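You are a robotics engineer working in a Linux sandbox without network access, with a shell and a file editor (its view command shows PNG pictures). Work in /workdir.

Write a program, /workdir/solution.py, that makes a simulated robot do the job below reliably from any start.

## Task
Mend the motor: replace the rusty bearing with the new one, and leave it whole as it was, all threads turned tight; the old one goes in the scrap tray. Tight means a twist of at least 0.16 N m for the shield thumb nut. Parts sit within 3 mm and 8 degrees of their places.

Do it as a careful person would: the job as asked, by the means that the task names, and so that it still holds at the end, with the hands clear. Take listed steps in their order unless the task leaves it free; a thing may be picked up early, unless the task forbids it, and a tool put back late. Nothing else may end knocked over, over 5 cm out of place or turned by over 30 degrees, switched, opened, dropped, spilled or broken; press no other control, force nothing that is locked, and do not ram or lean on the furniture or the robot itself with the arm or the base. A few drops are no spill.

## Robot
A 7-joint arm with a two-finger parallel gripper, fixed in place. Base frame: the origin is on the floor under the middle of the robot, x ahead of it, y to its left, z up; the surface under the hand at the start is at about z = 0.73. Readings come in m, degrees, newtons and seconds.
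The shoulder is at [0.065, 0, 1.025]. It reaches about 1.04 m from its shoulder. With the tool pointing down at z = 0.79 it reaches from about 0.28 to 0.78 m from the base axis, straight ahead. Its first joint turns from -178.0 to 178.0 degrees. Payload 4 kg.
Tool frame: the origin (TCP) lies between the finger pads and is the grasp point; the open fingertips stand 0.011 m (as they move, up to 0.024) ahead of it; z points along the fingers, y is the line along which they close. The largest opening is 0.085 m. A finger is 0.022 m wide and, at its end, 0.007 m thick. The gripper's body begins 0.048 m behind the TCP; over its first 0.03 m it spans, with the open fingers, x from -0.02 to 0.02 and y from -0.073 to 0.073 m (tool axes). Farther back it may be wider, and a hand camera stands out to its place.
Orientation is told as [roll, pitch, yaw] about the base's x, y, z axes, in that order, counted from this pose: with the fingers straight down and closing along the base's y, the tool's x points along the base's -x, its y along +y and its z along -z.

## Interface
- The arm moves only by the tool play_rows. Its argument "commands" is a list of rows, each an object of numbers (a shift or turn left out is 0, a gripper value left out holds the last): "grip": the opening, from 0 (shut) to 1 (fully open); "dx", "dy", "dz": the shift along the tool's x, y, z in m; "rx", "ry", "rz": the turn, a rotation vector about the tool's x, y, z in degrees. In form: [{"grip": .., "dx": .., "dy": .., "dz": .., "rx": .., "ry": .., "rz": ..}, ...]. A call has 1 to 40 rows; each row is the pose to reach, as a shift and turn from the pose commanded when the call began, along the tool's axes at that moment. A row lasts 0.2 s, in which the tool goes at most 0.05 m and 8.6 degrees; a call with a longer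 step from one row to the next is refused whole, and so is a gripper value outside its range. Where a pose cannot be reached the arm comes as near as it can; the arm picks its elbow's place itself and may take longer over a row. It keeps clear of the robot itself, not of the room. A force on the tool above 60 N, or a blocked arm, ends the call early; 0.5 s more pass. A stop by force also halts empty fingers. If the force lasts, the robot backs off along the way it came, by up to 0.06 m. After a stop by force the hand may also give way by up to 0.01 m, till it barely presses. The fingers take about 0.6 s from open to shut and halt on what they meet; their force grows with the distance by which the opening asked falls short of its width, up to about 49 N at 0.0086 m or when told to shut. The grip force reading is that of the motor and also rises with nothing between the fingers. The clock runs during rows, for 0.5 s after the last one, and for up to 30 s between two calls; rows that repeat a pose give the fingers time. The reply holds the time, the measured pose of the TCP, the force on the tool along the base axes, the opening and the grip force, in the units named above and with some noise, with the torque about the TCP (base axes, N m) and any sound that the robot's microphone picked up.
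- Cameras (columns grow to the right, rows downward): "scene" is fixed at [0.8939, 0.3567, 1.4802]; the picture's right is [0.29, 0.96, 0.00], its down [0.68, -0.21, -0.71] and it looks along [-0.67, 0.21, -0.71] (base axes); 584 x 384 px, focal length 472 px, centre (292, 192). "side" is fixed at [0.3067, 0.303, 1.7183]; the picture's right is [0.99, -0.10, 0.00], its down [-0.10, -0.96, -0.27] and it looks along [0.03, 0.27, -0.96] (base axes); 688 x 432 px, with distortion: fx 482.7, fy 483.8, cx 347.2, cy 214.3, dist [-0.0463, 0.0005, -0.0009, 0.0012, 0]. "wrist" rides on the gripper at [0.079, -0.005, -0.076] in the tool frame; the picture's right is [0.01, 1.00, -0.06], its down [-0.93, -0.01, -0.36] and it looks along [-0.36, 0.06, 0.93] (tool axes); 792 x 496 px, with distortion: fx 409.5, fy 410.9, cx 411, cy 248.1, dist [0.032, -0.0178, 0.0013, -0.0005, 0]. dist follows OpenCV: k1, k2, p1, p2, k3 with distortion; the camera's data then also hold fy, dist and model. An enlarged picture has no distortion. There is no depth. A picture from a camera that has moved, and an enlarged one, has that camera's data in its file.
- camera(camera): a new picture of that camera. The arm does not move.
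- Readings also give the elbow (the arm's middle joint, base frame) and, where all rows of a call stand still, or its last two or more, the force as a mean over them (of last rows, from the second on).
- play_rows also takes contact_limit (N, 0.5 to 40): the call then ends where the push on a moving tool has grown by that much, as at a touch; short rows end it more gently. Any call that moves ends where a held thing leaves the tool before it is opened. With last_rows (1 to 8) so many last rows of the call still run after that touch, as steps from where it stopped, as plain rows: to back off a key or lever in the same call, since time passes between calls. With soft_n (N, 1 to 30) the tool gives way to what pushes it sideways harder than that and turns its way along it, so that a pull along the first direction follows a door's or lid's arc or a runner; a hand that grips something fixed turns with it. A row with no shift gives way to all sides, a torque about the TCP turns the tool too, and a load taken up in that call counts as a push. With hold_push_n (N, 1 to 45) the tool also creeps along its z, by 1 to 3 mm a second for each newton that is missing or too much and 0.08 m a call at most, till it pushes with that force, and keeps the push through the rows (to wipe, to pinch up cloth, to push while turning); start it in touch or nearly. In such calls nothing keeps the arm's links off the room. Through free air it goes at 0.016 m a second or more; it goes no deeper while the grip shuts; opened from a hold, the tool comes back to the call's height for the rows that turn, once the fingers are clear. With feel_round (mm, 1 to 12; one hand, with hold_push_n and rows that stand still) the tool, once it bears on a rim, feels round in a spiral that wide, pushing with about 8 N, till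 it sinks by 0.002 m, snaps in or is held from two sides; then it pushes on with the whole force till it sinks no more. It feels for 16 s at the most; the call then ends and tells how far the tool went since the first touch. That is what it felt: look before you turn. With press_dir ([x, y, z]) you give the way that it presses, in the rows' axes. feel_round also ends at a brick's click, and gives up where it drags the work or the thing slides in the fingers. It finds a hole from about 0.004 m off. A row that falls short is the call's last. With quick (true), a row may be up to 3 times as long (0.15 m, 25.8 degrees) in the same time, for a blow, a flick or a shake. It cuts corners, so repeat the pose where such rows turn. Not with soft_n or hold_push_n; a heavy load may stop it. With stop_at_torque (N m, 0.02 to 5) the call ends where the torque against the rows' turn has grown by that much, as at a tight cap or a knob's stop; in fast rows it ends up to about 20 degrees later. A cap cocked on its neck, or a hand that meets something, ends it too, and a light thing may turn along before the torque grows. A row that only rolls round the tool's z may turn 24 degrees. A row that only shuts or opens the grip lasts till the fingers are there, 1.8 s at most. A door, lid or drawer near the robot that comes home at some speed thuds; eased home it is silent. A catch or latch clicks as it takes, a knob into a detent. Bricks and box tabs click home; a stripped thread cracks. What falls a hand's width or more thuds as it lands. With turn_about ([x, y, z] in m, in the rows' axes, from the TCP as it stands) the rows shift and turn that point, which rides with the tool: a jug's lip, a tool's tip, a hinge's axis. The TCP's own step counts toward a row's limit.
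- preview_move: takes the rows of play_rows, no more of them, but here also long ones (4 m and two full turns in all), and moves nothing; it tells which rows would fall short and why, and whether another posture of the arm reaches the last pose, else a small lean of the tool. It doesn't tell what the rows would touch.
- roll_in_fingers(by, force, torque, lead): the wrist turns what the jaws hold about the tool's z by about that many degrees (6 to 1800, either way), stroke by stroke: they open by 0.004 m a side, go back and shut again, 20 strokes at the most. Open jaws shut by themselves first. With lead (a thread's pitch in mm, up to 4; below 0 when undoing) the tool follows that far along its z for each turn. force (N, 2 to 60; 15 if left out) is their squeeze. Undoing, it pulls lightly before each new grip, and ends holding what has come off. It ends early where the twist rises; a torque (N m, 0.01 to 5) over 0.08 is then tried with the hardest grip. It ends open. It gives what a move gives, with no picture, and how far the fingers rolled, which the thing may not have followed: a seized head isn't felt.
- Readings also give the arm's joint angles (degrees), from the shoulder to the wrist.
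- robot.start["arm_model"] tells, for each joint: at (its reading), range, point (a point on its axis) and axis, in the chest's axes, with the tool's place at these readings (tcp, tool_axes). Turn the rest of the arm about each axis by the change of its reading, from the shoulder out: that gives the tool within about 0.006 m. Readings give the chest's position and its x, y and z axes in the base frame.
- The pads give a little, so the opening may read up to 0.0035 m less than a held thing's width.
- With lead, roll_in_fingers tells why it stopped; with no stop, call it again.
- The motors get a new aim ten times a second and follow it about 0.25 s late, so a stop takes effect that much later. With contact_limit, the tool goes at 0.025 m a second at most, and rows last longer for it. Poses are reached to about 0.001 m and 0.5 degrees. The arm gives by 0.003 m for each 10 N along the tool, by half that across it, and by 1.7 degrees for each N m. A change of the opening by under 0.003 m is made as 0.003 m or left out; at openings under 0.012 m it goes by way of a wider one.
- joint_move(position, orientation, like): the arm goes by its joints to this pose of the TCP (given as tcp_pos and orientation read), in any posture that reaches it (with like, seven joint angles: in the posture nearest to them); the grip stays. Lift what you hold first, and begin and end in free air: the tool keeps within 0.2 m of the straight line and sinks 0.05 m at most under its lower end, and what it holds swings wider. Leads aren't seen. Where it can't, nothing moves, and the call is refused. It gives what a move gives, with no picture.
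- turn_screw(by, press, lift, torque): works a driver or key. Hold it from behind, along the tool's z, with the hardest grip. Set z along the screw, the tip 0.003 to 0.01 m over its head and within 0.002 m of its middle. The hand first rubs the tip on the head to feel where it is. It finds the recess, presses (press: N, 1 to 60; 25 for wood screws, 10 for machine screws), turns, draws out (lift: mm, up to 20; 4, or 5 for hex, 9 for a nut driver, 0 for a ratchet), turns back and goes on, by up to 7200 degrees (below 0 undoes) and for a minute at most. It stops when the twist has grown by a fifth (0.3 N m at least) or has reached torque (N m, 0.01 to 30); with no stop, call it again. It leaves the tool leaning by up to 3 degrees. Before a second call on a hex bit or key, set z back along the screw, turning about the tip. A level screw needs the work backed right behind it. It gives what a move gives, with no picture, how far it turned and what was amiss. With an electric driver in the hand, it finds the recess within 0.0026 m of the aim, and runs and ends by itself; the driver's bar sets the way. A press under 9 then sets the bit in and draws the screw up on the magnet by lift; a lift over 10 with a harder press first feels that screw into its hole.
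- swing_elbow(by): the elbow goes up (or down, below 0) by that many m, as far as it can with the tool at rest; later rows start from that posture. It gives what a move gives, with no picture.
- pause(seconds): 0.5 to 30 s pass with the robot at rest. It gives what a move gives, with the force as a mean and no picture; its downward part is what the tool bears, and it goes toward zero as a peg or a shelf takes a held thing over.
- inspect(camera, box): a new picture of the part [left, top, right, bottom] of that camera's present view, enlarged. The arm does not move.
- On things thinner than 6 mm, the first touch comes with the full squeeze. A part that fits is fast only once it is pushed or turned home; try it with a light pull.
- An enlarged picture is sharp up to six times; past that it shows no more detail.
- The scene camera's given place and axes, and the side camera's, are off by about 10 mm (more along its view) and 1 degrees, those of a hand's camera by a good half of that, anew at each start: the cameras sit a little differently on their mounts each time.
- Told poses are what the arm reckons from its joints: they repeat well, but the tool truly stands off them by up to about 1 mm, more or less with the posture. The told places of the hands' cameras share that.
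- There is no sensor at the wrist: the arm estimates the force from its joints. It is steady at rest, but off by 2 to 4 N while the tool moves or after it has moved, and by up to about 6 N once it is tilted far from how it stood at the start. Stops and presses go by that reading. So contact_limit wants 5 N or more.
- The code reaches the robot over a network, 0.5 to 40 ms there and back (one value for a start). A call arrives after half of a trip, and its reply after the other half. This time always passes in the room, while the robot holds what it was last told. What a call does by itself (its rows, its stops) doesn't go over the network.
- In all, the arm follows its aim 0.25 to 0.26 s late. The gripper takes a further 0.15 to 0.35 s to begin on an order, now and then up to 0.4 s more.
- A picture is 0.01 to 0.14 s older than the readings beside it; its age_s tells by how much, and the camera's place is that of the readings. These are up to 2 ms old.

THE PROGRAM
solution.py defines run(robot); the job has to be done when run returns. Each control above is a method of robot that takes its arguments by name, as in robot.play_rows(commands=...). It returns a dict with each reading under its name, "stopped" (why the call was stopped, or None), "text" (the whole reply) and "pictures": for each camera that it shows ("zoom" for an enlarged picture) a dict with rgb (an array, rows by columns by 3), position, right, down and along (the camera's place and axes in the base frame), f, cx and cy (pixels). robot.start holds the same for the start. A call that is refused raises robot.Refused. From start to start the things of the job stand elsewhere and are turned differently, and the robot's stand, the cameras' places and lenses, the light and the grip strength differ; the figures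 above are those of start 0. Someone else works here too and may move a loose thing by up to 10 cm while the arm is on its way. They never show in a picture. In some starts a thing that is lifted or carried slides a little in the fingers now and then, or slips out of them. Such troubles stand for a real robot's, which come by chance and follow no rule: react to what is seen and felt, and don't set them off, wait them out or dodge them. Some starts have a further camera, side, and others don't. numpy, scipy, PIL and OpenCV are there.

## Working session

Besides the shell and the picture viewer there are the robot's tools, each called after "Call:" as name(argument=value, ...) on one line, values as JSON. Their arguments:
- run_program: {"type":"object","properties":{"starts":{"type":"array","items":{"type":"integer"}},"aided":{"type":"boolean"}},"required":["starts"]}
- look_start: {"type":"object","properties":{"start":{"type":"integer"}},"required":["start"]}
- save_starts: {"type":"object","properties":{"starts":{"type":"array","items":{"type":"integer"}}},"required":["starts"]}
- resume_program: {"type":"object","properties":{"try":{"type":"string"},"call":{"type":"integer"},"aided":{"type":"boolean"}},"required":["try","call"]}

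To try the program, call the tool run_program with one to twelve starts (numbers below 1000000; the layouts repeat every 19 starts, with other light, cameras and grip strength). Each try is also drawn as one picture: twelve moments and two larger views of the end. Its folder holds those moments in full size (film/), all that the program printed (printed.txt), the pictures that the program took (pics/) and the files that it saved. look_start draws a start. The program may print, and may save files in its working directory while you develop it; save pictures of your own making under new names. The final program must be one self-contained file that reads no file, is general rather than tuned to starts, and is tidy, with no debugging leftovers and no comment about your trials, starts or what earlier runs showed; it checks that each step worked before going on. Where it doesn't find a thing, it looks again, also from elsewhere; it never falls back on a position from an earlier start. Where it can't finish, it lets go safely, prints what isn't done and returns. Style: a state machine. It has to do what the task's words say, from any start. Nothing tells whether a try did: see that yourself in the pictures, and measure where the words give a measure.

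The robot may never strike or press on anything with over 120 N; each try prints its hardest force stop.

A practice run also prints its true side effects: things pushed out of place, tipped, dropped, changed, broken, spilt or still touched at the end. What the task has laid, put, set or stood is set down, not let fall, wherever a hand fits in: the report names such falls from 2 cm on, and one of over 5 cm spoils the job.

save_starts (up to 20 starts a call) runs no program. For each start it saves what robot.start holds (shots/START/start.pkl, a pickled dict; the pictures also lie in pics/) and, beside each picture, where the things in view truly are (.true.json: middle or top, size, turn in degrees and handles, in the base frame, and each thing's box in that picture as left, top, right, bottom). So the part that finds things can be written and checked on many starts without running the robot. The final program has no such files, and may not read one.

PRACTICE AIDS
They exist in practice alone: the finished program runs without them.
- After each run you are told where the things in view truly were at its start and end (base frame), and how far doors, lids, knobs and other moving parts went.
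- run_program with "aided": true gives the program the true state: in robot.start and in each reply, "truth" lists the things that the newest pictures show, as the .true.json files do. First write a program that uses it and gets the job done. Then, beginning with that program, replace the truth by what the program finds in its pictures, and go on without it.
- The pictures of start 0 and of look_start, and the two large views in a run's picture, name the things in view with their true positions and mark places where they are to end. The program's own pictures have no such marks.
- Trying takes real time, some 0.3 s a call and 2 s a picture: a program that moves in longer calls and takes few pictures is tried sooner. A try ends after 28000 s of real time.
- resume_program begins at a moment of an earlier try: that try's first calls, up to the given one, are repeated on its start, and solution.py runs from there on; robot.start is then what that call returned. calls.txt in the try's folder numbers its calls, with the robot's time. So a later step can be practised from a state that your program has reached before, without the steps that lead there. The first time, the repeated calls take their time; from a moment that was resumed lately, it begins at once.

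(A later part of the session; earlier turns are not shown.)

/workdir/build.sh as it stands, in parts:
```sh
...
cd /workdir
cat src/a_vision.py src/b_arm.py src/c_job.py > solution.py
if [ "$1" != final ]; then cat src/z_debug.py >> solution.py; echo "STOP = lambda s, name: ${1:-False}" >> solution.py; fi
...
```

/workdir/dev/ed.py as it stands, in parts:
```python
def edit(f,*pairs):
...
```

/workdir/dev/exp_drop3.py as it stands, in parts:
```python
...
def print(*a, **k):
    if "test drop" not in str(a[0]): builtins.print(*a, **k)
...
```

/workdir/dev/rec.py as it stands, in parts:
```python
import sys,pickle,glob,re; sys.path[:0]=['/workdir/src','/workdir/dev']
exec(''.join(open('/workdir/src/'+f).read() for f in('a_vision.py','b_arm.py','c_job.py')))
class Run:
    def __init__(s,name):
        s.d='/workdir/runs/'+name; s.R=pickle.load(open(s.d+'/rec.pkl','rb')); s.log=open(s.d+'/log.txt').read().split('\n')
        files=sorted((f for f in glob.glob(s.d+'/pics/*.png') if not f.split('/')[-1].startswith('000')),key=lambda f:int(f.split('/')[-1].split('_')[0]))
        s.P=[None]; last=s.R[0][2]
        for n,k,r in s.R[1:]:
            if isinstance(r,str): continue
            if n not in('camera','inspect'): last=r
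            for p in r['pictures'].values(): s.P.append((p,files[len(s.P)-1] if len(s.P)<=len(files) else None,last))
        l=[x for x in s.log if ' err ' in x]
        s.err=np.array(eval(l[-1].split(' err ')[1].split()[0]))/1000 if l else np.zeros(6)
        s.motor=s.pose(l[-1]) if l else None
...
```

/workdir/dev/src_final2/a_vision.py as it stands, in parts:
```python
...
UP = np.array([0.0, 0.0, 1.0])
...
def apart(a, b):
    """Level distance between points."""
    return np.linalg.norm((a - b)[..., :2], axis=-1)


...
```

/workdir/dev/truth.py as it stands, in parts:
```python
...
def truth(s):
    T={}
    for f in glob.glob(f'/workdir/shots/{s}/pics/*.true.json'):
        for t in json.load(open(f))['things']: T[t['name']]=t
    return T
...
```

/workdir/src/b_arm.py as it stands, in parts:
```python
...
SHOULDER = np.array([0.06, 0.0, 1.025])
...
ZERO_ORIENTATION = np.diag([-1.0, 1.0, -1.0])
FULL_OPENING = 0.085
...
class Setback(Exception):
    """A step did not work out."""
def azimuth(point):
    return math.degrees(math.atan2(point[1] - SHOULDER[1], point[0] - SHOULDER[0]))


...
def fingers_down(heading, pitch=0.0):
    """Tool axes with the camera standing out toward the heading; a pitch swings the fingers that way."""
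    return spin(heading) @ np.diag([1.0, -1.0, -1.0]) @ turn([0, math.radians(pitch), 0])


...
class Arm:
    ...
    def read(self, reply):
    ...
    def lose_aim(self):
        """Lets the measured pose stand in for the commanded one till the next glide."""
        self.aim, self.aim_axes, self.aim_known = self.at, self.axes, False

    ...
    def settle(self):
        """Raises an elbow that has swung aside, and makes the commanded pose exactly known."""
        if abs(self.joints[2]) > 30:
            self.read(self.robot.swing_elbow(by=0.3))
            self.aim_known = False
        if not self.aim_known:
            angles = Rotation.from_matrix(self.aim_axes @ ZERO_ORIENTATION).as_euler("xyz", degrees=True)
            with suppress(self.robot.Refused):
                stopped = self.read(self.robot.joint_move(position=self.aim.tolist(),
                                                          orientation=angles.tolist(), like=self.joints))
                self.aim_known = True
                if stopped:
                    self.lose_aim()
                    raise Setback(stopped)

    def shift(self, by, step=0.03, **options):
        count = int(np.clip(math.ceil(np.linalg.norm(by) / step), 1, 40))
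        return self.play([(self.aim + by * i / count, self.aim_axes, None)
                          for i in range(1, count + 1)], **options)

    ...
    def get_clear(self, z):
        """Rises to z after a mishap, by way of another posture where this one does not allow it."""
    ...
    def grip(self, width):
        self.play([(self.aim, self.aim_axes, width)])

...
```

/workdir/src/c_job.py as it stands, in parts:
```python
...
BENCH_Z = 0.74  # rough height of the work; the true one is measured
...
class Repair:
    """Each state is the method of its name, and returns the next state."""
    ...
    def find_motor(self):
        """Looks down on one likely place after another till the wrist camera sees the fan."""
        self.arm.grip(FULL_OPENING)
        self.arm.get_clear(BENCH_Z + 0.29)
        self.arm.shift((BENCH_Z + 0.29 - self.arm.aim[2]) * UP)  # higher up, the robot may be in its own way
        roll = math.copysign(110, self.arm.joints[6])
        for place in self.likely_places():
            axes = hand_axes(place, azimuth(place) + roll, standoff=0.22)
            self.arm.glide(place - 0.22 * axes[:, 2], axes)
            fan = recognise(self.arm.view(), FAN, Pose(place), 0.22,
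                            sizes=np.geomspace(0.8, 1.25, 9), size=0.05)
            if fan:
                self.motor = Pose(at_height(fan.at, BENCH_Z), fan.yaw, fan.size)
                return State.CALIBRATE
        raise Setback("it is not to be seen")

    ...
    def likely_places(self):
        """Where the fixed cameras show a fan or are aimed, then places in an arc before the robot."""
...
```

```bash
cd /workdir; df -h /workdir /tmp | cat; free -g; du -sh runs; ls runs | grep 056; python3 - <<'E'
import pickle
R=pickle.load(open('runs/056_start344/rec.pkl','rb'))
for name,k,rep in R[:14]:
    if isinstance(rep,str): print(name,rep); continue
    if name in('camera','inspect'): continue
    print(name,len(k.get('commands',())),rep['tcp_pos'],rep['orientation'],rep['joint angles'],'|',[l[:200] for l in rep['text'].split('\n') if 'reach' in l or 'allow' in l], k.get('commands',[0])[-1])
E
```

```text
Filesystem      Size  Used Avail Use% Mounted on
/dev/vda        252G   16G   67G  19% /
/dev/vda        252G   16G   67G  19% /
               total        used        free      shared  buff/cache   available
Mem:               3           0           3           0           0           3
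Swap:              0           0           0
14G	runs
056_start327
056_start329
056_start337
056_start338
056_start339
056_start340
056_start341
056_start342
056_start343
056_start344
056_start345
056_start348
start 0 [0.4586, -0.0491, 1.0648] [0.3, -0.1, -0.1] [119.7, -42.5, 81.7, 90.0, 42.0, 95.4, 144.0] | [] 0
play_rows 1 [0.4586, -0.0492, 1.0648] [0.3, -0.1, -0.2] [119.7, -42.5, 81.7, 90.0, 42.0, 95.4, 144.0] | ["joints allow a turn about the tool's z of: [360.0, -50.0]"] {'dx': 0.0, 'dy': 0.0, 'dz': 0.0, 'rx': 0.0, 'ry': 0.0, 'rz': 0.0, 'grip': 1.0}
play_rows 2 [0.4584, -0.0488, 1.0291] [0.2, 0.0, -0.2] [119.7, -44.7, 83.2, 95.1, 44.2, 90.9, 141.7] | ["joints allow a turn about the tool's z of: [360.0, -50.0]"] {'dx': 6.1e-05, 'dy': -0.000182, 'dz': 0.034799, 'rx': 0.0, 'ry': 0.0, 'rz': 0.0}
play_rows 16 [0.451, 0.2903, 1.0299] [0.1, -0.2, -11.7] [175.4, -49.5, 92.1, 78.7, 50.0, 95.6, 92.8] | ['out of reach, approached as far as the arm can: row 11 (row 11: joint 1 at its end (1 is at the shoulder); short by 0.03 m and 1.0 degrees)', "joints allow a turn about the tool's z of: [270.0, -80.0]"] {'dx': 0.01269, 'dy': 0.536166, 'dz': 0.002785, 'rx': 0.313448, 'ry': 0.051086, 'rz': 18.356475}
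play_rows 1 [0.4511, 0.2901, 1.0301] [0.1, -0.3, -11.7] [175.3, -49.4, 92.1, 78.7, 50.0, 95.6, 92.9] | ["joints allow a turn about the tool's z of: [270.0, -80.0]"] {'dx': 0.0, 'dy': 0.0, 'dz': 0.0, 'rx': 0.0, 'ry': 0.0, 'rz': 0.0, 'grip': 1.0}
play_rows 1 [0.4511, 0.2901, 1.03] [0.1, -0.3, -11.7] [175.3, -49.4, 92.1, 78.7, 50.0, 95.6, 92.9] | ["joints allow a turn about the tool's z of: [270.0, -80.0]"] {'dx': -0.0, 'dy': 0.0, 'dz': -0.0001, 'rx': 0.0, 'ry': 0.0, 'rz': 0.0}
play_rows 6 [0.4526, 0.2906, 1.0305] [0.4, 0.0, -12.1] [175.4, -51.4, 89.2, 78.3, 52.1, 97.5, 91.2] | ['out of reach, approached as far as the arm can: row 1 (row 1: joint 1 at its end (1 is at the shoulder); short by 0.029 m and 1.0 degrees)', "joints allow a turn about the tool's z of: [270.0, -80.0]"] {'dx': 0.036269, 'dy': 0.17217, 'dz': 0.000174, 'rx': 0.114209, 'ry': 0.192464, 'rz': 8.240272}
play_rows 1 [0.4526, 0.2908, 1.0305] [0.3, 0.0, -12.1] [175.4, -51.4, 89.3, 78.3, 52.1, 97.5, 91.3] | ["joints allow a turn about the tool's z of: [270.0, -80.0]"] {'dx': 0.0, 'dy': 0.0, 'dz': 0.0, 'rx': 0.0, 'ry': 0.0, 'rz': 0.0, 'grip': 1.0}
play_rows 1 [0.4526, 0.2908, 1.0306] [0.3, 0.0, -12.1] [175.4, -51.4, 89.3, 78.3, 52.1, 97.5, 91.3] | ["joints allow a turn about the tool's z of: [270.0, -80.0]"] {'dx': -0.0, 'dy': -3e-06, 'dz': 0.0005, 'rx': 0.0, 'ry': 0.0, 'rz': 0.0}
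```

```bash
cd /workdir && ls -la runs/056_start337 runs/056_start327; python3 - <<'E'
import pickle,glob,numpy as np
seen=set()
for f in sorted(glob.glob('runs/0*/rec.pkl')):
    try: R=pickle.load(open(f,'rb'))
    except Exception: continue
    try:
        if R[0][2].get('t',1)>0: continue
        J=np.array([r['joint angles'] for n,k,r in R if not isinstance(r,str) and 'joint angles' in r])
    except Exception as e: continue
    s=f.split('start')[1].split('/')[0]; seen.add(s)
    if J[0,1]<0 or abs(J[0,2])>60 or abs(J[:,2]).max()>100 or abs(J[:,0]).max()>130: print(f,J[0],len(J),'j1',J[:,0].min(),J[:,0].max(),'j2',J[:,1].min(),'j3',J[:,2].min(),J[:,2].max(),'end',J[-1][:3])
print(len(seen))
E
```

```text
runs/056_start327:
total 208
drwxr-xr-x   4 agent agent  4096 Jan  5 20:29 .
drwxr-xr-x 255 agent agent 12288 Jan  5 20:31 ..
drwxr-xr-x   2 agent agent 36864 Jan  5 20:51 .link
-rw-r--r--   1 agent agent 51118 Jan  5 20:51 log.txt
drwxr-xr-x   2 agent agent 12288 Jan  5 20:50 pics
-rw-r--r--   1 agent agent     0 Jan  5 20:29 printed.txt
-rw-r--r--   1 agent agent 82980 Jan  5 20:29 solution.py

runs/056_start337:
total 208
drwxr-xr-x   4 agent agent  4096 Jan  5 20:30 .
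drwxr-xr-x 255 agent agent 12288 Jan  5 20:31 ..
drwxr-xr-x   2 agent agent 36864 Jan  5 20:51 .link
-rw-r--r--   1 agent agent 53053 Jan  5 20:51 log.txt
drwxr-xr-x   2 agent agent 12288 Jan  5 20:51 pics
-rw-r--r--   1 agent agent     0 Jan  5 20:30 printed.txt
-rw-r--r--   1 agent agent 82980 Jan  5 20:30 solution.py
runs/013_start1/rec.pkl [ 80.   33.5 -79.5  86.6  32.9  87.   20.6] 15 j1 75.0 106.6 j2 33.5 j3 -79.5 20.8 end [75.  59.5 20.8]
runs/013_start6/rec.pkl [-34.1  32.7 -80.   79.1  32.2  93.8 138.3] 14 j1 -34.1 74.8 j2 32.7 j3 -80.0 16.7 end [53.5 59.1 16.7]
runs/014_start1/rec.pkl [ 80.   33.5 -79.5  86.6  32.9  87.   20.6] 103 j1 67.5 107.2 j2 32.4 j3 -79.5 32.8 end [107.2  64.2  12.6]
runs/014_start6/rec.pkl [-34.1  32.7 -80.   79.1  32.2  93.8 138.3] 125 j1 -34.1 96.4 j2 27.2 j3 -80.0 43.8 end [45.5 69.2 24.7]
runs/016_start1/rec.pkl [ 80.   33.5 -79.5  86.6  32.9  87.   20.6] 138 j1 67.1 111.1 j2 31.9 j3 -79.5 38.3 end [ 73.6  59.7 -62. ]
runs/016_start6/rec.pkl [-34.1  32.7 -80.   79.1  32.2  93.8 138.3] 35 j1 -34.1 67.7 j2 32.7 j3 -80.0 5.9 end [67.2 45.5  4. ]
runs/017_start1/rec.pkl [ 80.   33.5 -79.5  86.6  32.9  87.   20.6] 198 j1 57.4 108.9 j2 31.8 j3 -79.5 36.5 end [101.7  66.2 -10.5]
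runs/017_start6/rec.pkl [-34.1  32.7 -80.   79.1  32.2  93.8 138.3] 493 j1 -34.1 84.8 j2 25.0 j3 -80.0 39.5 end [ 60.9  56.  -10.3]
runs/020_start6/rec.pkl [-34.1  32.7 -80.   79.1  32.2  93.8 138.3] 258 j1 -34.1 80.3 j2 29.4 j3 -80.0 2.2 end [48.5 54.5 -1.7]
runs/022_start48/rec.pkl [  -5.9   13.4   32.8   80.6   -7.3   88.  -141.7] 618 j1 -133.0 -5.9 j2 12.6 j3 -63.9 43.3 end [-59.6  35.7   4.5]
runs/027_start100/rec.pkl [87.1  8.3 -0.5 92.3  0.1 79.5 92.3] 213 j1 51.5 103.3 j2 8.3 j3 -25.0 116.3 end [102.5  80.4 116.1]
runs/027_start111/rec.pkl [94.9 22.2 -5.6 79.7  2.2 78.3 79.4] 148 j1 25.3 104.3 j2 14.7 j3 -33.0 118.3 end [104.1  79.4 118.3]
runs/030_start205/rec.pkl [-30.8  24.4 -66.6  85.6  22.5  84.7 144. ] 636 j1 -30.8 91.1 j2 11.3 j3 -75.0 20.9 end [66.3 37.5 18.1]
runs/030_start210/rec.pkl [ 71.6  26.3 -73.4  80.6  25.1  91.2  37.3] 591 j1 52.7 111.3 j2 26.3 j3 -73.4 35.0 end [86.2 50.4 -4.5]
runs/031_start215/rec.pkl [-24.5  24.2 -67.8  81.5  22.4  88.8 138.2] 516 j1 -24.5 89.2 j2 24.2 j3 -67.8 45.5 end [62.7 55.9 -2. ]
runs/031_start222/rec.pkl [-47.5  31.  -87.2  85.9  31.   92.1 141.8] 497 j1 -47.5 78.6 j2 18.0 j3 -87.2 24.5 end [51.5 37.5  4.3]
runs/031_start223/rec.pkl [ 73.1  28.8 -74.2  86.8  27.7  85.3  32.3] 534 j1 48.3 102.4 j2 28.3 j3 -74.2 30.5 end [81.7 48.   0.3]
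runs/032_start215/rec.pkl [-24.5  24.2 -67.8  81.5  22.4  88.8 138.2] 39 j1 -24.5 65.5 j2 24.2 j3 -67.8 1.1 end [62.2 55.5 -4.6]
runs/033_start125/rec.pkl [-26.3  24.2 -65.6  85.6  22.   84.3 140.5] 1 j1 -26.3 -26.3 j2 24.2 j3 -65.6 -65.6 end [-26.3  24.2 -65.6]
runs/034_start125/rec.pkl [-26.3  24.2 -65.6  85.6  22.   84.3 140.5] 544 j1 -26.3 113.1 j2 14.8 j3 -65.6 36.8 end [63.9 29.9 12.8]
runs/035_start125/rec.pkl [-26.3  24.2 -65.6  85.6  22.   84.3 140.5] 669 j1 -26.3 112.2 j2 17.2 j3 -75.6 29.9 end [71.  34.1 13.6]
runs/036_start125/rec.pkl [-26.3  24.2 -65.6  85.6  22.   84.3 140.5] 318 j1 -26.3 109.8 j2 15.0 j3 -65.6 34.5 end [64.3 29.6 12.7]
runs/037_start125/rec.pkl [-26.3  24.2 -65.6  85.6  22.   84.3 140.5] 393 j1 -26.3 96.6 j2 14.8 j3 -72.3 36.6 end [61.  45.6 -6.7]
runs/038_start125/rec.pkl [-26.3  24.2 -65.6  85.6  22.   84.3 140.5] 276 j1 -26.3 97.8 j2 5.2 j3 -71.6 19.3 end [64.1 30.  12.5]
runs/039_start125/rec.pkl [-26.3  24.2 -65.6  85.6  22.   84.3 140.5] 306 j1 -26.3 109.2 j2 15.1 j3 -75.7 19.0 end [59.7 46.  -9.9]
runs/047_start315/rec.pkl [-28.5  23.9 -68.3  79.1  22.2  91.4 142.6] 600 j1 -28.5 91.3 j2 19.6 j3 -68.3 32.1 end [63.8 43.7 -0.3]
runs/047_start317/rec.pkl [-49.3  31.2 -81.8  82.1  30.9  92.6 150.4] 534 j1 -49.3 82.7 j2 18.1 j3 -81.8 30.7 end [52.  37.6  5.2]
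runs/047_start319/rec.pkl [-33.7  22.8 -64.2  83.9  20.5  86.  149.9] 604 j1 -33.7 87.6 j2 15.2 j3 -64.2 25.2 end [58.2 36.9  1.9]
runs/052_start1/rec.pkl [ 80.   33.5 -79.5  86.6  32.9  87.   20.6] 24 j1 22.8 89.7 j2 33.5 j3 -96.0 2.4 end [88.6 50.9  2.1]
runs/054_start1/rec.pkl [ 80.   33.5 -79.5  86.6  32.9  87.   20.6] 24 j1 22.8 91.4 j2 33.4 j3 -79.8 9.9 end [91.3 50.9  9.7]
runs/056_start344/rec.pkl [119.7 -42.5  81.7  90.   42.   95.4 144. ] 19 j1 119.7 175.5 j2 -51.4 j3 81.7 92.1 end [175.2 -50.1  91.1]
95
```

```bash
cd /workdir && for d in runs/056_*; do echo $d $(stat -c %y $d/log.txt | cut -c12-19) $(grep STATE $d/log.txt | tail -1) '|' $(grep -c SETBACK $d/log.txt) '|' $(tail -1 $d/log.txt | cut -c1-100); done; grep -h SETBACK runs/056_start3{2,3,40,41,42,43,45,48}*/log.txt; dmesg 2>/dev/null | tail -5; uptime; ps aux --sort=-rss | head -5 | cut -c1-200; ls runs/056_start337/.link | tail -3
```

```text
runs/056_start327 20:51:29 530 869.0 p113 STATE secure second nut 1213 | 0 | 544 923.1 p113 . play_ 36 364.8,430.6,842.4 o -0.1,0.0,-122.4 F 0.0,-1.5,-2.2 w 30.4 0.2 j3 -8
runs/056_start329 20:51:42 420 711.8 p91 STATE secure first nut 982 | 0 | 503 922.8 p101 . play_ 6 299.5,592.2,836.5 o 0.1,0.2,-163.3 F 0.6,0.0,-1.3 w 35.2 0.0 j3 6
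runs/056_start337 20:51:39 560 918.3 p119 STATE secure second nut 1238 | 0 | 571 931.5 p119 . play_ 6 204.8,629.0,820.6 o 0.1,0.1,-110.8 F -0.8,0.9,1.4 w 32.8 0.0 j3 -8
runs/056_start338 20:51:53 547 896.6 p112 STATE secure second nut 1250 | 0 | 549 898.5 p112 . play_ 1 421.3,477.2,859.9 o 0.0,0.1,-117.5 F -0.9,0.1,0.3 w 12.4 0.1 j3 -9
runs/056_start339 20:51:53 529 919.3 p105 STATE fetch second nut 1269 | 0 | 537 931.0 p106 . pause 0 407.6,330.9,822.5 o 0.0,0.0,175.8 F -1.2,1.1,0.5 w 34.0 0.1 j3 7
runs/056_start340 20:51:33 611 971.8 p133 STATE secure second nut 1284 | 1 | 622 985.0 p133 . play_ 6 393.2,481.5,840.8 o 0.1,0.0,-116.4 F 0.2,0.1,-1.1 w 34.3 0.0 j3 -10
runs/056_start341 20:51:51 553 937.6 p114 STATE mount second nut 1277 | 0 | 563 946.7 p118 . play_ 4 390.1,-415.8,829.8 o 0.1,0.0,143.4 F 1.8,1.1,0.7 w 19.7 66.3 j3 8
runs/056_start342 20:51:51 549 913.6 p116 STATE secure second nut 1280 | 0 | 560 927.1 p116 . play_ 6 311.5,594.7,833.8 o -0.1,-0.1,-111.7 F -0.2,2.4,1.4 w 32.7 0.2 j3 -9
runs/056_start343 20:51:39 554 957.5 p114 STATE secure second nut 1246 | 0 | 567 999.4 p114 . play_ 36 138.9,643.8,846.5 o 0.0,-0.2,-107.0 F -1.4,2.1,-0.1 w 30.0 0.1 j3 -2
runs/056_start344 20:31:36 30 19.6 p12 STATE recover 20 | 6 | 30 19.6 p12 STATE recover 20
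runs/056_start345 20:51:52 555 909.6 p113 STATE mount second nut 1235 | 1 | 565 919.1 p117 . play_ 4 440.3,445.2,852.3 o 0.1,0.1,-122.7 F 0.1,-1.9,1.4 w 22.4 51.0 j3 -8
runs/056_start348 20:51:46 440 711.2 p91 STATE secure first nut 1010 | 0 | 533 928.0 p103 . play_ 6 301.1,593.4,838.3 o 0.1,0.2,-134.2 F 0.6,0.7,-2.2 w 32.8 0.1 j3 -0
 378  609.4 p84  SETBACK fetch stopped in row 6: the held thing left the tool; the commanded pose is now the measured one
 111  116.0 p31  SETBACK park stopped in row 3: the held thing left the tool; the commanded pose is now the measured one
 20:52:27 up 23:16,  0 users,  load average: 0.26, 0.23, 0.18
USER       PID %CPU %MEM    VSZ   RSS TTY      STAT START   TIME COMMAND
root         1  0.5  0.3  66020 14144 ?        S<Ll Jan04   7:41 /process_api --firecracker-init --addr 0.0.0.0:2024 --max-ws-buffer-size 32768 --block-local-connections --log-vsock-port 5002 --contro
agent      448  0.0  0.1   6452  5468 ?        Ss   Jan04   0:00 bash /dev/fd/3
agent    15635  0.0  0.1   7112  4228 ?        R    20:52   0:00 ps aux --sort=-rss
call99
pid
up
```

```bash
cd /workdir && python3 - <<'E'
import sys; sys.path.insert(0,'dev')
from ed import edit
edit('b_arm.py',('''            angles = Rotation.from_matrix(self.aim_axes @ ZERO_ORIENTATION).as_euler("xyz", degrees=True)
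''','''    def shift(self''','''            self.go_by_joints(self.aim_axes, self.joints)

    def go_by_joints(self, axes, like):
        """Takes these axes at the commanded place, in the posture nearest to like, if there is a way."""
        angles = Rotation.from_matrix(axes @ ZERO_ORIENTATION).as_euler("xyz", degrees=True)
        with suppress(self.robot.Refused):
            reply = self.robot.joint_move(position=self.aim.tolist(), orientation=angles.tolist(), like=like)
            if self.read(reply):
                self.lose_aim()
                raise Setback(reply["stopped"])
            self.aim_axes, self.aim_known = axes, True

    def make_ready(self, z, roll):
        """Opens the hand at that height, and rights an arm whose shoulder or wrist is bent backward."""
        self.grip(FULL_OPENING)
        self.get_clear(z)
        self.shift((z - self.aim[2]) * UP)
        if min(self.joints[1], self.joints[5]) < 0:
            facing = azimuth(self.aim)
            self.go_by_joints(fingers_down(facing + roll), [facing, 20, 0, 85, 0, 75, roll])

'''))
edit('c_job.py',('''        self.arm.grip(FULL_OPENING)
        self.arm.get_clear(BENCH_Z + 0.29)
''','''        for place in self.likely_places''','''        roll = math.copysign(110, self.arm.joints[6])
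        self.arm.make_ready(BENCH_Z + 0.29, roll)  # any higher, the robot may be in its own way
'''))
E
./build.sh 'name=="calibrate"'; awk 'length>110' src/[abc]*.py; rm -rf runs/0[012]*/pics runs/0[012]*/film runs/03*/film; du -sh runs
```

```text
1718 solution.py
8.3G	runs
```

Call:
run_program(starts=[344,22,1005,1009])

```text
start 344: the program ran to its end; ended at 41 s after 34 calls; force stops 0; side effects: none; picture: runs/057_start344/film.png
truly, at the start (base frame, m): new bearing middle [0.584, 0.349, 0.745], turned -8.0 degrees; motor end shield middle [0.451, 0.468, 0.807], turned -8.0 degrees; motor fan middle [0.452, 0.475, 0.833], turned -8.0 degrees; shield thumb nut middle [0.511, 0.46, 0.81], turned -8.0 degrees; shaft cap middle [0.451, 0.468, 0.863], turned -8.0 degrees; motor scrap top [0.699, 0.332, 0.744], turned -8.0 degrees
truly, at the end (base frame, m): new bearing middle [0.584, 0.349, 0.745], turned -8.0 degrees; motor end shield middle [0.451, 0.468, 0.807], turned -8.0 degrees; motor fan middle [0.452, 0.475, 0.833], turned -8.0 degrees; shield thumb nut middle [0.391, 0.477, 0.811], turned -35.0 degrees; shield thumb nut middle [0.511, 0.46, 0.81], turned -8.0 degrees; shaft cap middle [0.451, 0.468, 0.863], turned -8.0 degrees; motor scrap top [0.699, 0.332, 0.744], turned -8.0 degrees; fan motor middle [0.451, 0.468, 0.803], turned -8.0 degrees; motor job board middle [0.45, 0.459, 0.734], turned -8.0 degrees; motor leaflet middle [0.425, 0.763, 0.861], turned -13.0 degrees; scrap tray middle [0.699, 0.332, 0.751], turned -8.0 degrees
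stopped by hook
sim 41.1 real 37 calls 34 pics 13

start 22: the program ran to its end; ended at 43 s after 35 calls; force stops 0; side effects: none; picture: runs/057_start22/film.png
truly, at the start (base frame, m): new bearing middle [0.532, 0.345, 0.755], turned -3.0 degrees; motor end shield middle [0.378, 0.449, 0.818], turned -3.0 degrees; motor fan middle [0.378, 0.456, 0.845], turned -3.0 degrees; shield thumb nut middle [0.439, 0.446, 0.821], turned -3.0 degrees; shaft cap middle [0.378, 0.449, 0.876], turned -3.0 degrees; motor scrap top [0.657, 0.346, 0.754], turned -177.0 degrees
truly, at the end (base frame, m): new bearing middle [0.532, 0.345, 0.755], turned -3.0 degrees; motor end shield middle [0.378, 0.449, 0.818], turned -3.0 degrees; motor fan middle [0.378, 0.456, 0.845], turned -3.0 degrees; shield thumb nut middle [0.316, 0.452, 0.822], turned 143.0 degrees; shield thumb nut middle [0.439, 0.446, 0.821], turned -3.0 degrees; shaft cap middle [0.378, 0.449, 0.876], turned -3.0 degrees; motor scrap top [0.657, 0.346, 0.754], turned -177.0 degrees; fan motor middle [0.378, 0.449, 0.814], turned -3.0 degrees; motor job board middle [0.377, 0.439, 0.744], turned -3.0 degrees; motor leaflet middle [0.364, 0.716, 0.871], turned -1.0 degrees; scrap tray middle [0.657, 0.346, 0.761], turned -177.0 degrees
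stopped by hook
sim 42.7 real 37 calls 35 pics 12

start 1005: the program ran to its end; ended at 42 s after 38 calls; force stops 0; side effects: none; picture: runs/057_start1005/film.png
truly, at the start (base frame, m): new bearing middle [0.492, 0.391, 0.749], turned 4.0 degrees; motor end shield middle [0.332, 0.478, 0.812], turned 4.0 degrees; motor fan middle [0.331, 0.485, 0.839], turned 4.0 degrees; shield thumb nut middle [0.393, 0.483, 0.816], turned -52.0 degrees; shaft cap middle [0.332, 0.478, 0.869], turned 4.0 degrees; motor scrap top [0.611, 0.4, 0.748], turned 4.0 degrees
truly, at the end (base frame, m): new bearing middle [0.492, 0.391, 0.749], turned 4.0 degrees; motor end shield middle [0.332, 0.478, 0.812], turned 4.0 degrees; motor fan middle [0.331, 0.485, 0.839], turned 4.0 degrees; shield thumb nut middle [0.27, 0.474, 0.815], turned 4.0 degrees; shield thumb nut middle [0.393, 0.483, 0.816], turned -52.0 degrees; shaft cap middle [0.332, 0.478, 0.869], turned 4.0 degrees; motor scrap top [0.611, 0.4, 0.748], turned 4.0 degrees; fan motor middle [0.332, 0.478, 0.808], turned 4.0 degrees; motor job board middle [0.332, 0.469, 0.738], turned 4.0 degrees; scrap tray middle [0.611, 0.4, 0.756], turned 4.0 degrees; motor leaflet middle [0.428, 0.823, 0.865], turned 4.0 degrees
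stopped by hook
sim 41.7 real 38 calls 38 pics 15

start 1009: the program ran to its end; ended at 41 s after 34 calls; force stops 0; side effects: none; picture: runs/057_start1009/film.png
truly, at the start (base frame, m): new bearing middle [0.584, 0.349, 0.745], turned -8.0 degrees; motor end shield middle [0.451, 0.468, 0.807], turned -8.0 degrees; motor fan middle [0.452, 0.475, 0.833], turned -8.0 degrees; shaft cap middle [0.451, 0.468, 0.863], turned -8.0 degrees; motor scrap top [0.7, 0.332, 0.744], turned -8.0 degrees
truly, at the end (base frame, m): new bearing middle [0.584, 0.349, 0.745], turned -8.0 degrees; motor end shield middle [0.451, 0.468, 0.807], turned -8.0 degrees; motor fan middle [0.452, 0.475, 0.833], turned -8.0 degrees; shield thumb nut middle [0.391, 0.477, 0.811], turned -35.0 degrees; shaft cap middle [0.451, 0.468, 0.863], turned -8.0 degrees; motor scrap top [0.7, 0.332, 0.744], turned -8.0 degrees; fan motor middle [0.451, 0.468, 0.803], turned -8.0 degrees; motor job board middle [0.45, 0.458, 0.734], turned -8.0 degrees; motor leaflet middle [0.425, 0.763, 0.861], turned -13.0 degrees; scrap tray middle [0.7, 0.332, 0.751], turned -8.0 degrees
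stopped by hook
sim 41.1 real 37 calls 34 pics 13
```

Call:
save_starts(starts=[2000,2001,2002,2003,2004,2005,2006,2007,2008,2009,2010,2011,2012,2013,2014,2015,2016,2017,2018,2019])

```text
shots/2000: start.pkl, pics/000_scene.true.json, pics/000_wrist.true.json, pics/000_side.true.json
shots/2001: start.pkl, pics/000_scene.true.json, pics/000_wrist.true.json, pics/000_side.true.json
shots/2002: start.pkl, pics/000_scene.true.json, pics/000_wrist.true.json, pics/000_side.true.json
shots/2003: start.pkl, pics/000_scene.true.json, pics/000_wrist.true.json, pics/000_side.true.json
shots/2004: start.pkl, pics/000_scene.true.json, pics/000_wrist.true.json, pics/000_side.true.json
shots/2005: start.pkl, pics/000_scene.true.json, pics/000_wrist.true.json, pics/000_side.true.json
shots/2006: start.pkl, pics/000_scene.true.json, pics/000_wrist.true.json, pics/000_side.true.json
shots/2007: start.pkl, pics/000_scene.true.json, pics/000_wrist.true.json, pics/000_side.true.json
shots/2008: start.pkl, pics/000_scene.true.json, pics/000_wrist.true.json, pics/000_side.true.json
shots/2009: start.pkl, pics/000_scene.true.json, pics/000_wrist.true.json, pics/000_side.true.json
shots/2010: start.pkl, pics/000_scene.true.json, pics/000_wrist.true.json, pics/000_side.true.json
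shots/2011: start.pkl, pics/000_scene.true.json, pics/000_wrist.true.json, pics/000_side.true.json
shots/2012: start.pkl, pics/000_scene.true.json, pics/000_wrist.true.json, pics/000_side.true.json
shots/2013: start.pkl, pics/000_scene.true.json, pics/000_wrist.true.json, pics/000_side.true.json
shots/2014: start.pkl, pics/000_scene.true.json, pics/000_wrist.true.json, pics/000_side.true.json
shots/2015: start.pkl, pics/000_scene.true.json, pics/000_wrist.true.json, pics/000_side.true.json
shots/2016: start.pkl, pics/000_scene.true.json, pics/000_wrist.true.json, pics/000_side.true.json
shots/2017: start.pkl, pics/000_scene.true.json, pics/000_wrist.true.json, pics/000_side.true.json
shots/2018: start.pkl, pics/000_scene.true.json, pics/000_wrist.true.json, pics/000_side.true.json
shots/2019: start.pkl, pics/000_scene.true.json, pics/000_wrist.true.json, pics/000_side.true.json
```

Call:
save_starts(starts=[2020,2021,2022,2023,2024,2025,2026,2027,2028,2029,2030,2031,2032,2033,2034,2035,2036,2037,2038,2039])

```text
shots/2020: start.pkl, pics/000_scene.true.json, pics/000_wrist.true.json, pics/000_side.true.json
shots/2021: start.pkl, pics/000_scene.true.json, pics/000_wrist.true.json, pics/000_side.true.json
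shots/2022: start.pkl, pics/000_scene.true.json, pics/000_wrist.true.json, pics/000_side.true.json
shots/2023: start.pkl, pics/000_scene.true.json, pics/000_wrist.true.json, pics/000_side.true.json
shots/2024: start.pkl, pics/000_scene.true.json, pics/000_wrist.true.json, pics/000_side.true.json
shots/2025: start.pkl, pics/000_scene.true.json, pics/000_wrist.true.json, pics/000_side.true.json
shots/2026: start.pkl, pics/000_scene.true.json, pics/000_wrist.true.json, pics/000_side.true.json
shots/2027: start.pkl, pics/000_scene.true.json, pics/000_wrist.true.json, pics/000_side.true.json
shots/2028: start.pkl, pics/000_scene.true.json, pics/000_wrist.true.json, pics/000_side.true.json
shots/2029: start.pkl, pics/000_scene.true.json, pics/000_wrist.true.json, pics/000_side.true.json
shots/2030: start.pkl, pics/000_scene.true.json, pics/000_wrist.true.json, pics/000_side.true.json
shots/2031: start.pkl, pics/000_scene.true.json, pics/000_wrist.true.json, pics/000_side.true.json
shots/2032: start.pkl, pics/000_scene.true.json, pics/000_wrist.true.json, pics/000_side.true.json
shots/2033: start.pkl, pics/000_scene.true.json, pics/000_wrist.true.json, pics/000_side.true.json
shots/2034: start.pkl, pics/000_scene.true.json, pics/000_wrist.true.json, pics/000_side.true.json
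shots/2035: start.pkl, pics/000_scene.true.json, pics/000_wrist.true.json, pics/000_side.true.json
shots/2036: start.pkl, pics/000_scene.true.json, pics/000_wrist.true.json, pics/000_side.true.json
shots/2037: start.pkl, pics/000_scene.true.json, pics/000_wrist.true.json, pics/000_side.true.json
shots/2038: start.pkl, pics/000_scene.true.json, pics/000_wrist.true.json, pics/000_side.true.json
shots/2039: start.pkl, pics/000_scene.true.json, pics/000_wrist.true.json, pics/000_side.true.json
```

Call:
save_starts(starts=[702040,702041,702042,702043,702044,702045,702046,702047,702048,702049,702050,702051,702052,702053,702054,702055,702056,702057,702058,702059])

```text
shots/702040: start.pkl, pics/000_scene.true.json, pics/000_wrist.true.json, pics/000_side.true.json
shots/702041: start.pkl, pics/000_scene.true.json, pics/000_wrist.true.json, pics/000_side.true.json
shots/702042: start.pkl, pics/000_scene.true.json, pics/000_wrist.true.json, pics/000_side.true.json
shots/702043: start.pkl, pics/000_scene.true.json, pics/000_wrist.true.json, pics/000_side.true.json
shots/702044: start.pkl, pics/000_scene.true.json, pics/000_wrist.true.json, pics/000_side.true.json
shots/702045: start.pkl, pics/000_scene.true.json, pics/000_wrist.true.json, pics/000_side.true.json
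shots/702046: start.pkl, pics/000_scene.true.json, pics/000_wrist.true.json, pics/000_side.true.json
shots/702047: start.pkl, pics/000_scene.true.json, pics/000_wrist.true.json, pics/000_side.true.json
shots/702048: start.pkl, pics/000_scene.true.json, pics/000_wrist.true.json, pics/000_side.true.json
shots/702049: start.pkl, pics/000_scene.true.json, pics/000_wrist.true.json, pics/000_side.true.json
shots/702050: start.pkl, pics/000_scene.true.json, pics/000_wrist.true.json, pics/000_side.true.json
shots/702051: start.pkl, pics/000_scene.true.json, pics/000_wrist.true.json, pics/000_side.true.json
shots/702052: start.pkl, pics/000_scene.true.json, pics/000_wrist.true.json, pics/000_side.true.json
shots/702053: start.pkl, pics/000_scene.true.json, pics/000_wrist.true.json, pics/000_side.true.json
shots/702054: start.pkl, pics/000_scene.true.json, pics/000_wrist.true.json, pics/000_side.true.json
shots/702055: start.pkl, pics/000_scene.true.json, pics/000_wrist.true.json, pics/000_side.true.json
shots/702056: start.pkl, pics/000_scene.true.json, pics/000_wrist.true.json, pics/000_side.true.json
shots/702057: start.pkl, pics/000_scene.true.json, pics/000_wrist.true.json, pics/000_side.true.json
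shots/702058: start.pkl, pics/000_scene.true.json, pics/000_wrist.true.json, pics/000_side.true.json
shots/702059: start.pkl, pics/000_scene.true.json, pics/000_wrist.true.json, pics/000_side.true.json
```

Call:
save_starts(starts=[52060,52061,52062,52063,52064,52065,52066,52067,52068,52069,52070,52071,52072,52073,52074,52075,52076,52077,52078,52079])

```text
shots/52060: start.pkl, pics/000_scene.true.json, pics/000_wrist.true.json, pics/000_side.true.json
shots/52061: start.pkl, pics/000_scene.true.json, pics/000_wrist.true.json, pics/000_side.true.json
shots/52062: start.pkl, pics/000_scene.true.json, pics/000_wrist.true.json, pics/000_side.true.json
shots/52063: start.pkl, pics/000_scene.true.json, pics/000_wrist.true.json, pics/000_side.true.json
shots/52064: start.pkl, pics/000_scene.true.json, pics/000_wrist.true.json, pics/000_side.true.json
shots/52065: start.pkl, pics/000_scene.true.json, pics/000_wrist.true.json, pics/000_side.true.json
shots/52066: start.pkl, pics/000_scene.true.json, pics/000_wrist.true.json, pics/000_side.true.json
shots/52067: start.pkl, pics/000_scene.true.json, pics/000_wrist.true.json, pics/000_side.true.json
shots/52068: start.pkl, pics/000_scene.true.json, pics/000_wrist.true.json, pics/000_side.true.json
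shots/52069: start.pkl, pics/000_scene.true.json, pics/000_wrist.true.json, pics/000_side.true.json
shots/52070: start.pkl, pics/000_scene.true.json, pics/000_wrist.true.json, pics/000_side.true.json
shots/52071: start.pkl, pics/000_scene.true.json, pics/000_wrist.true.json, pics/000_side.true.json
shots/52072: start.pkl, pics/000_scene.true.json, pics/000_wrist.true.json, pics/000_side.true.json
shots/52073: start.pkl, pics/000_scene.true.json, pics/000_wrist.true.json, pics/000_side.true.json
shots/52074: start.pkl, pics/000_scene.true.json, pics/000_wrist.true.json, pics/000_side.true.json
shots/52075: start.pkl, pics/000_scene.true.json, pics/000_wrist.true.json, pics/000_side.true.json
shots/52076: start.pkl, pics/000_scene.true.json, pics/000_wrist.true.json, pics/000_side.true.json
shots/52077: start.pkl, pics/000_scene.true.json, pics/000_wrist.true.json, pics/000_side.true.json
shots/52078: start.pkl, pics/000_scene.true.json, pics/000_wrist.true.json, pics/000_side.true.json
shots/52079: start.pkl, pics/000_scene.true.json, pics/000_wrist.true.json, pics/000_side.true.json
```

```bash
cd /workdir && for s in 344 22; do head -8 runs/057_start$s/log.txt | cut -c1-130; done; cat > dev/starts.py <<'E'
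import sys,json; sys.path.insert(0,'/workdir/dev')
from rec import *
rows=[]
for f in glob.glob('/workdir/shots/*/start.pkl'):
    n=int(f.split('/')[3])
    if n<2000: continue
    d=pickle.load(open(f,'rb'))
    class R:
        start=d
        def camera(s,camera): return d
    job=Repair(R())
    pl=job.likely_places()
    tr=None
    for t in glob.glob(f.replace('start.pkl','pics/*.true.json')):
        T=json.load(open(t)); T=T if isinstance(T,list) else T.get('things',T)
        for x in T:
            if x['name']=='shaft cap': tr=np.array(x['centre'])
    rows.append((n,n%19,d['joint angles'],round(azimuth(job.arm.at)),round(float(apart(job.arm.at,SHOULDER)),2),d['tcp_pos'][2],d['orientation'][2],'side' in d['pictures'],[int(1000*apart(p,tr)) for p in pl[:2]] if tr is not None else None))
for r in sorted(rows,key=lambda r:r[3]): print(r[0],r[1],[round(x) for x in r[2]],*r[3:])
E
python3 dev/starts.py
```

```text
   0    0.0 p0   STATE find_motor  0
   1    1.2 p0       . play_ 1 458.6,-49.2,1064.8 o 0.3,-0.1,-0.2 F 0.0,0.0,0.0 w 85.3 0.1 j3 82   
   2    2.1 p0       . play_ 2 458.4,-48.8,1029.1 o 0.2,0.0,-0.2 F -1.1,-1.2,0.5 w 85.3 0.1 j3 83   
   3    8.7 p0       . joint 0 458.9,-49.0,1029.3 o -0.3,-0.1,-76.9 F -2.6,-1.1,0.4 w 85.3 0.1 j3 -6   
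   6   13.1 p2       . play_ 16 446.5,487.0,1029.7 o -0.1,-0.1,-18.7 F -0.5,-0.1,0.3 w 85.3 0.1 j3 -25   
   7   14.1 p2       . pause 0 446.3,486.6,1029.6 o 0.0,-0.1,-18.8 F -2.0,0.0,1.1 w 85.3 0.0 j3 -25   
   8   14.1 p3     find_motor (452.0,467.8,740.0|-8.5|1.0157|0.0,0.0)
   8   14.1 p3   STATE calibrate  11
   0    0.0 p0   STATE find_motor  0
   1    1.2 p0       . play_ 1 376.2,-10.8,1123.4 o 0.0,0.0,0.0 F 0.0,-0.1,-0.1 w 85.2 0.1 j3 67   
   2    2.6 p0       . play_ 4 376.8,-10.6,1029.8 o 0.0,0.0,0.0 F -1.8,0.0,1.0 w 85.2 0.1 j3 72   
   3    9.2 p0       . joint 0 375.9,-10.5,1030.2 o 0.0,0.0,-72.0 F -0.7,0.2,1.2 w 85.2 0.1 j3 -20   
   6   13.3 p2       . play_ 13 377.7,443.2,1029.1 o -0.1,0.0,-15.7 F -2.0,-0.3,0.3 w 85.2 0.0 j3 -40   
   7   14.8 p2       . swing 0 377.7,442.8,1030.2 o 0.0,0.0,-15.7 F -0.8,0.7,-0.7 w 85.2 0.0 j3 -19   
   8   15.6 p2       . joint 0 377.8,442.7,1030.0 o 0.0,0.0,-15.8 F -0.8,0.8,-0.9 w 85.2 0.1 j3 -19   
   9   16.6 p2       . pause 0 377.8,442.7,1030.0 o 0.0,0.0,-15.8 F -0.6,0.7,-0.5 w 85.2 0.1 j3 -19   
2005 10 [-104, 18, 0, 87, 0, 75, -76] -104 0.43 1.0309 0.0 True [1, 46]
2024 10 [-90, 21, 0, 84, 0, 75, -90] -90 0.46 1.0253 0.0 True [19, 21]
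2013 18 [-68, 15, 2, 92, 0, 73, -110] -69 0.41 1.0296 0.0 True [23, 11]
2032 18 [-66, 18, 1, 90, 0, 72, -114] -66 0.43 1.0181 -0.1 True [17, 27]
702041 10 [-58, 17, 1, 88, 0, 75, -121] -58 0.43 1.0378 0.0 True [10, 11]
52070 10 [-57, 16, 0, 86, 0, 78, -123] -57 0.42 1.0511 0.0 True [6, 20]
702049 18 [-18, 17, 26, 79, -7, 86, -136] -37 0.43 1.0969 -0.1 True [10, 35]
702044 13 [25, 11, 45, 79, -8, 94, -162] -10 0.38 1.1471 0.0 True [17, 32]
52078 18 [119, -44, 80, 90, 44, 97, 143] -8 0.4 1.0636 0.0 True [7, 10]
2035 2 [117, -40, 81, 94, 39, 93, 144] -6 0.38 1.0633 0.1 True [13, 11]
702057 7 [-31, 26, -63, 90, 24, 78, 146] 11 0.41 1.033 0.0 True [5, 22]
2026 12 [-7, 29, -42, 67, 19, 90, 149] 16 0.49 1.0894 0.0 True [11, 4]
2006 11 [-23, 18, -56, 81, 15, 88, 148] 17 0.39 1.1092 -0.1 True [14, 25]
52073 13 [-8, 31, -47, 68, 22, 90, 146] 17 0.49 1.0845 0.0 True [13, 10]
52079 0 [-14, 13, -38, 98, 8, 72, 154] 17 0.37 1.0275 0.0 True [9, 14]
2008 13 [118, -20, 76, 89, 19, 95, 138] 18 0.32 1.1449 -0.1 True [4, 20]
702052 2 [-21, 24, -61, 90, 21, 79, 138] 21 0.4 1.0443 0.1 True [17, 9]
2010 15 [-9, 20, -42, 94, 14, 71, 144] 22 0.4 1.0111 0.0 True [5, 10]
2016 2 [-5, 19, -39, 78, 12, 87, 147] 22 0.42 1.1005 0.0 True [3, 11]
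702040 9 [0, 18, -35, 77, 10, 88, 145] 25 0.42 1.108 -0.1 True [5, 26]
2025 11 [-6, 15, -41, 83, 10, 86, 145] 25 0.39 1.1008 0.0 True [8, 3]
2039 6 [-8, 15, -45, 90, 11, 79, 142] 27 0.39 1.0624 0.1 True [14, 21]
2029 15 [1, 16, -34, 87, 9, 80, 144] 27 0.41 1.0644 0.1 True [12, 24]
702059 9 [15, 1, -12, 86, 0, 93, 153] 27 0.32 1.1532 0.1 True [20, 10]
2004 9 [0, 17, -37, 89, 10, 78, 142] 27 0.41 1.0518 -0.1 True [1, 35]
2003 8 [15, 28, -24, 75, 11, 79, 140] 30 0.49 1.0302 0.0 True [4, 22]
2017 3 [24, 1, -5, 87, 0, 91, 150] 30 0.32 1.1443 0.0 True [15, 5]
52074 14 [21, 28, -17, 78, 8, 75, 141] 32 0.49 1.0065 0.1 True [23, 30]
52063 3 [2, 11, -36, 83, 6, 89, 142] 32 0.37 1.1207 0.0 True [7, 27]
52066 6 [22, 27, -17, 73, 8, 82, 142] 32 0.49 1.0466 -0.1 True [9, 2]
2011 16 [20, 14, -17, 80, 4, 86, 143] 33 0.41 1.1054 0.0 True [7, 52]
702046 15 [13, 15, -26, 85, 7, 82, 140] 33 0.41 1.0768 0.0 True [4, 34]
2038 5 [29, 14, -10, 79, 2, 87, 141] 36 0.41 1.109 0.1 True [18, 35]
702045 14 [27, 27, -14, 77, 7, 76, 139] 36 0.49 1.0171 0.1 True [7, 17]
2009 14 [31, 27, -11, 74, 5, 80, 138] 38 0.5 1.035 0.0 True [3, 5]
52075 15 [34, 26, -6, 70, 3, 84, 140] 38 0.49 1.0616 0.0 True [8, 35]
2001 6 [41, 26, 4, 75, -2, 79, 143] 39 0.5 1.0314 0.0 True [10, 8]
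2020 6 [34, 12, -9, 96, 2, 73, 136] 42 0.38 1.0343 0.0 True [2, 22]
2007 12 [37, 16, -7, 93, 2, 71, 135] 43 0.41 1.016 0.1 True [5, 15]
2021 7 [47, 11, 1, 95, 0, 74, 134] 47 0.38 1.0413 0.0 True [11, 15]
702054 4 [50, 15, 0, 83, 0, 82, 130] 50 0.42 1.0775 0.0 True [10, 32]
2022 8 [48, 16, -2, 90, 1, 73, 130] 50 0.42 1.0287 -0.1 True [15, 19]
2034 1 [52, 16, 1, 90, 0, 74, 129] 52 0.42 1.0317 0.0 True [14, 18]
52077 17 [52, 3, 0, 86, 0, 91, 128] 53 0.34 1.1421 -0.1 True [5, 22]
52061 1 [55, 16, -2, 87, 0, 77, 123] 56 0.42 1.0464 -0.1 True [8, 15]
52068 8 [55, 16, -1, 92, 0, 71, 123] 57 0.41 1.0194 0.0 True [14, 12]
702047 16 [57, 16, -1, 83, 0, 81, 122] 58 0.43 1.0736 -0.1 True [2, 18]
2036 3 [58, 16, -2, 82, 0, 82, 121] 59 0.43 1.0782 0.0 True [5, 0]
2018 4 [59, 20, -1, 87, 0, 73, 120] 60 0.44 1.0219 0.1 True [4, 19]
2027 13 [60, 16, -3, 82, 1, 82, 117] 62 0.43 1.0745 0.0 True [11, 15]
702051 1 [62, 15, -2, 83, 1, 82, 116] 64 0.42 1.0804 0.1 True [14, 17]
2031 17 [64, 12, -2, 91, 0, 77, 114] 65 0.39 1.055 0.0 True [18, 1]
52065 5 [67, 18, 3, 79, -1, 83, 116] 65 0.44 1.0771 0.2 True [10, 24]
52071 11 [63, 17, -3, 80, 1, 83, 114] 66 0.43 1.0808 0.2 True [4, 19]
2030 16 [66, 16, -2, 83, 0, 81, 113] 67 0.43 1.0684 0.0 True [18, 5]
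52076 16 [67, 18, -3, 86, 1, 76, 110] 69 0.44 1.0364 0.0 True [2, 5]
2014 0 [74, 17, 0, 77, 0, 86, 106] 74 0.44 1.0939 0.0 True [6, 22]
52062 2 [72, 19, -1, 88, 0, 72, 106] 74 0.44 1.0172 -0.1 True [2, 25]
702050 0 [74, 18, 0, 81, 0, 81, 106] 75 0.44 1.0651 -0.1 True [6, 6]
52067 7 [77, 22, 1, 82, 0, 76, 104] 76 0.46 1.0296 0.0 True [4, 25]
2019 5 [83, 20, 1, 77, 0, 82, 98] 82 0.46 1.0691 0.0 True [14, 28]
2002 7 [83, 7, 0, 91, 0, 82, 97] 83 0.36 1.0885 0.0 True [6, 18]
2037 4 [83, 17, -1, 83, 0, 80, 95] 84 0.43 1.0637 0.0 True [9, 19]
2023 9 [87, 20, 0, 81, 0, 79, 93] 87 0.45 1.0527 -0.1 True [18, 16]
702048 17 [89, 16, 3, 79, -1, 84, 94] 87 0.43 1.0887 -0.2 True [17, 28]
702042 11 [86, 17, -1, 82, 0, 81, 93] 87 0.43 1.0666 0.1 True [10, 9]
2033 0 [92, 27, 3, 80, -2, 73, 91] 90 0.49 0.9957 -0.1 True [9, 17]
702058 8 [91, 21, -2, 81, 1, 78, 87] 92 0.46 1.0439 -0.1 True [5, 41]
52064 4 [90, 8, -2, 87, 0, 85, 88] 92 0.37 1.1029 -0.1 True [14, 24]
52072 12 [96, 17, 3, 80, -1, 83, 87] 94 0.44 1.0801 0.0 True [10, 21]
702053 3 [94, 8, 0, 78, 0, 93, 86] 95 0.38 1.1486 0.1 True [12, 20]
2012 17 [95, 9, 0, 81, 0, 90, 84] 96 0.38 1.1337 -0.1 True [18, 19]
702056 6 [93, 22, -4, 80, 2, 78, 82] 97 0.46 1.0387 -0.1 True [11, 34]
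52060 0 [94, 17, -4, 82, 1, 81, 82] 97 0.43 1.0672 0.0 True [2, 5]
52069 9 [97, 10, -2, 89, 0, 82, 82] 98 0.38 1.0839 0.0 True [9, 79]
2000 5 [94, 24, -14, 81, 6, 76, 72] 103 0.47 1.0258 0.1 True [8, 26]
702043 12 [80, 14, -33, 90, 8, 78, 67] 105 0.39 1.0614 0.0 True [11, 8]
702055 5 [76, 19, -49, 92, 14, 76, 53] 112 0.39 1.0389 0.1 True [3, 26]
2015 1 [70, 19, -58, 84, 16, 86, 52] 112 0.39 1.0923 0.0 True [8, 19]
2028 14 [94, 28, -30, 82, 14, 74, 56] 112 0.48 0.9989 0.1 True [6, 27]
```

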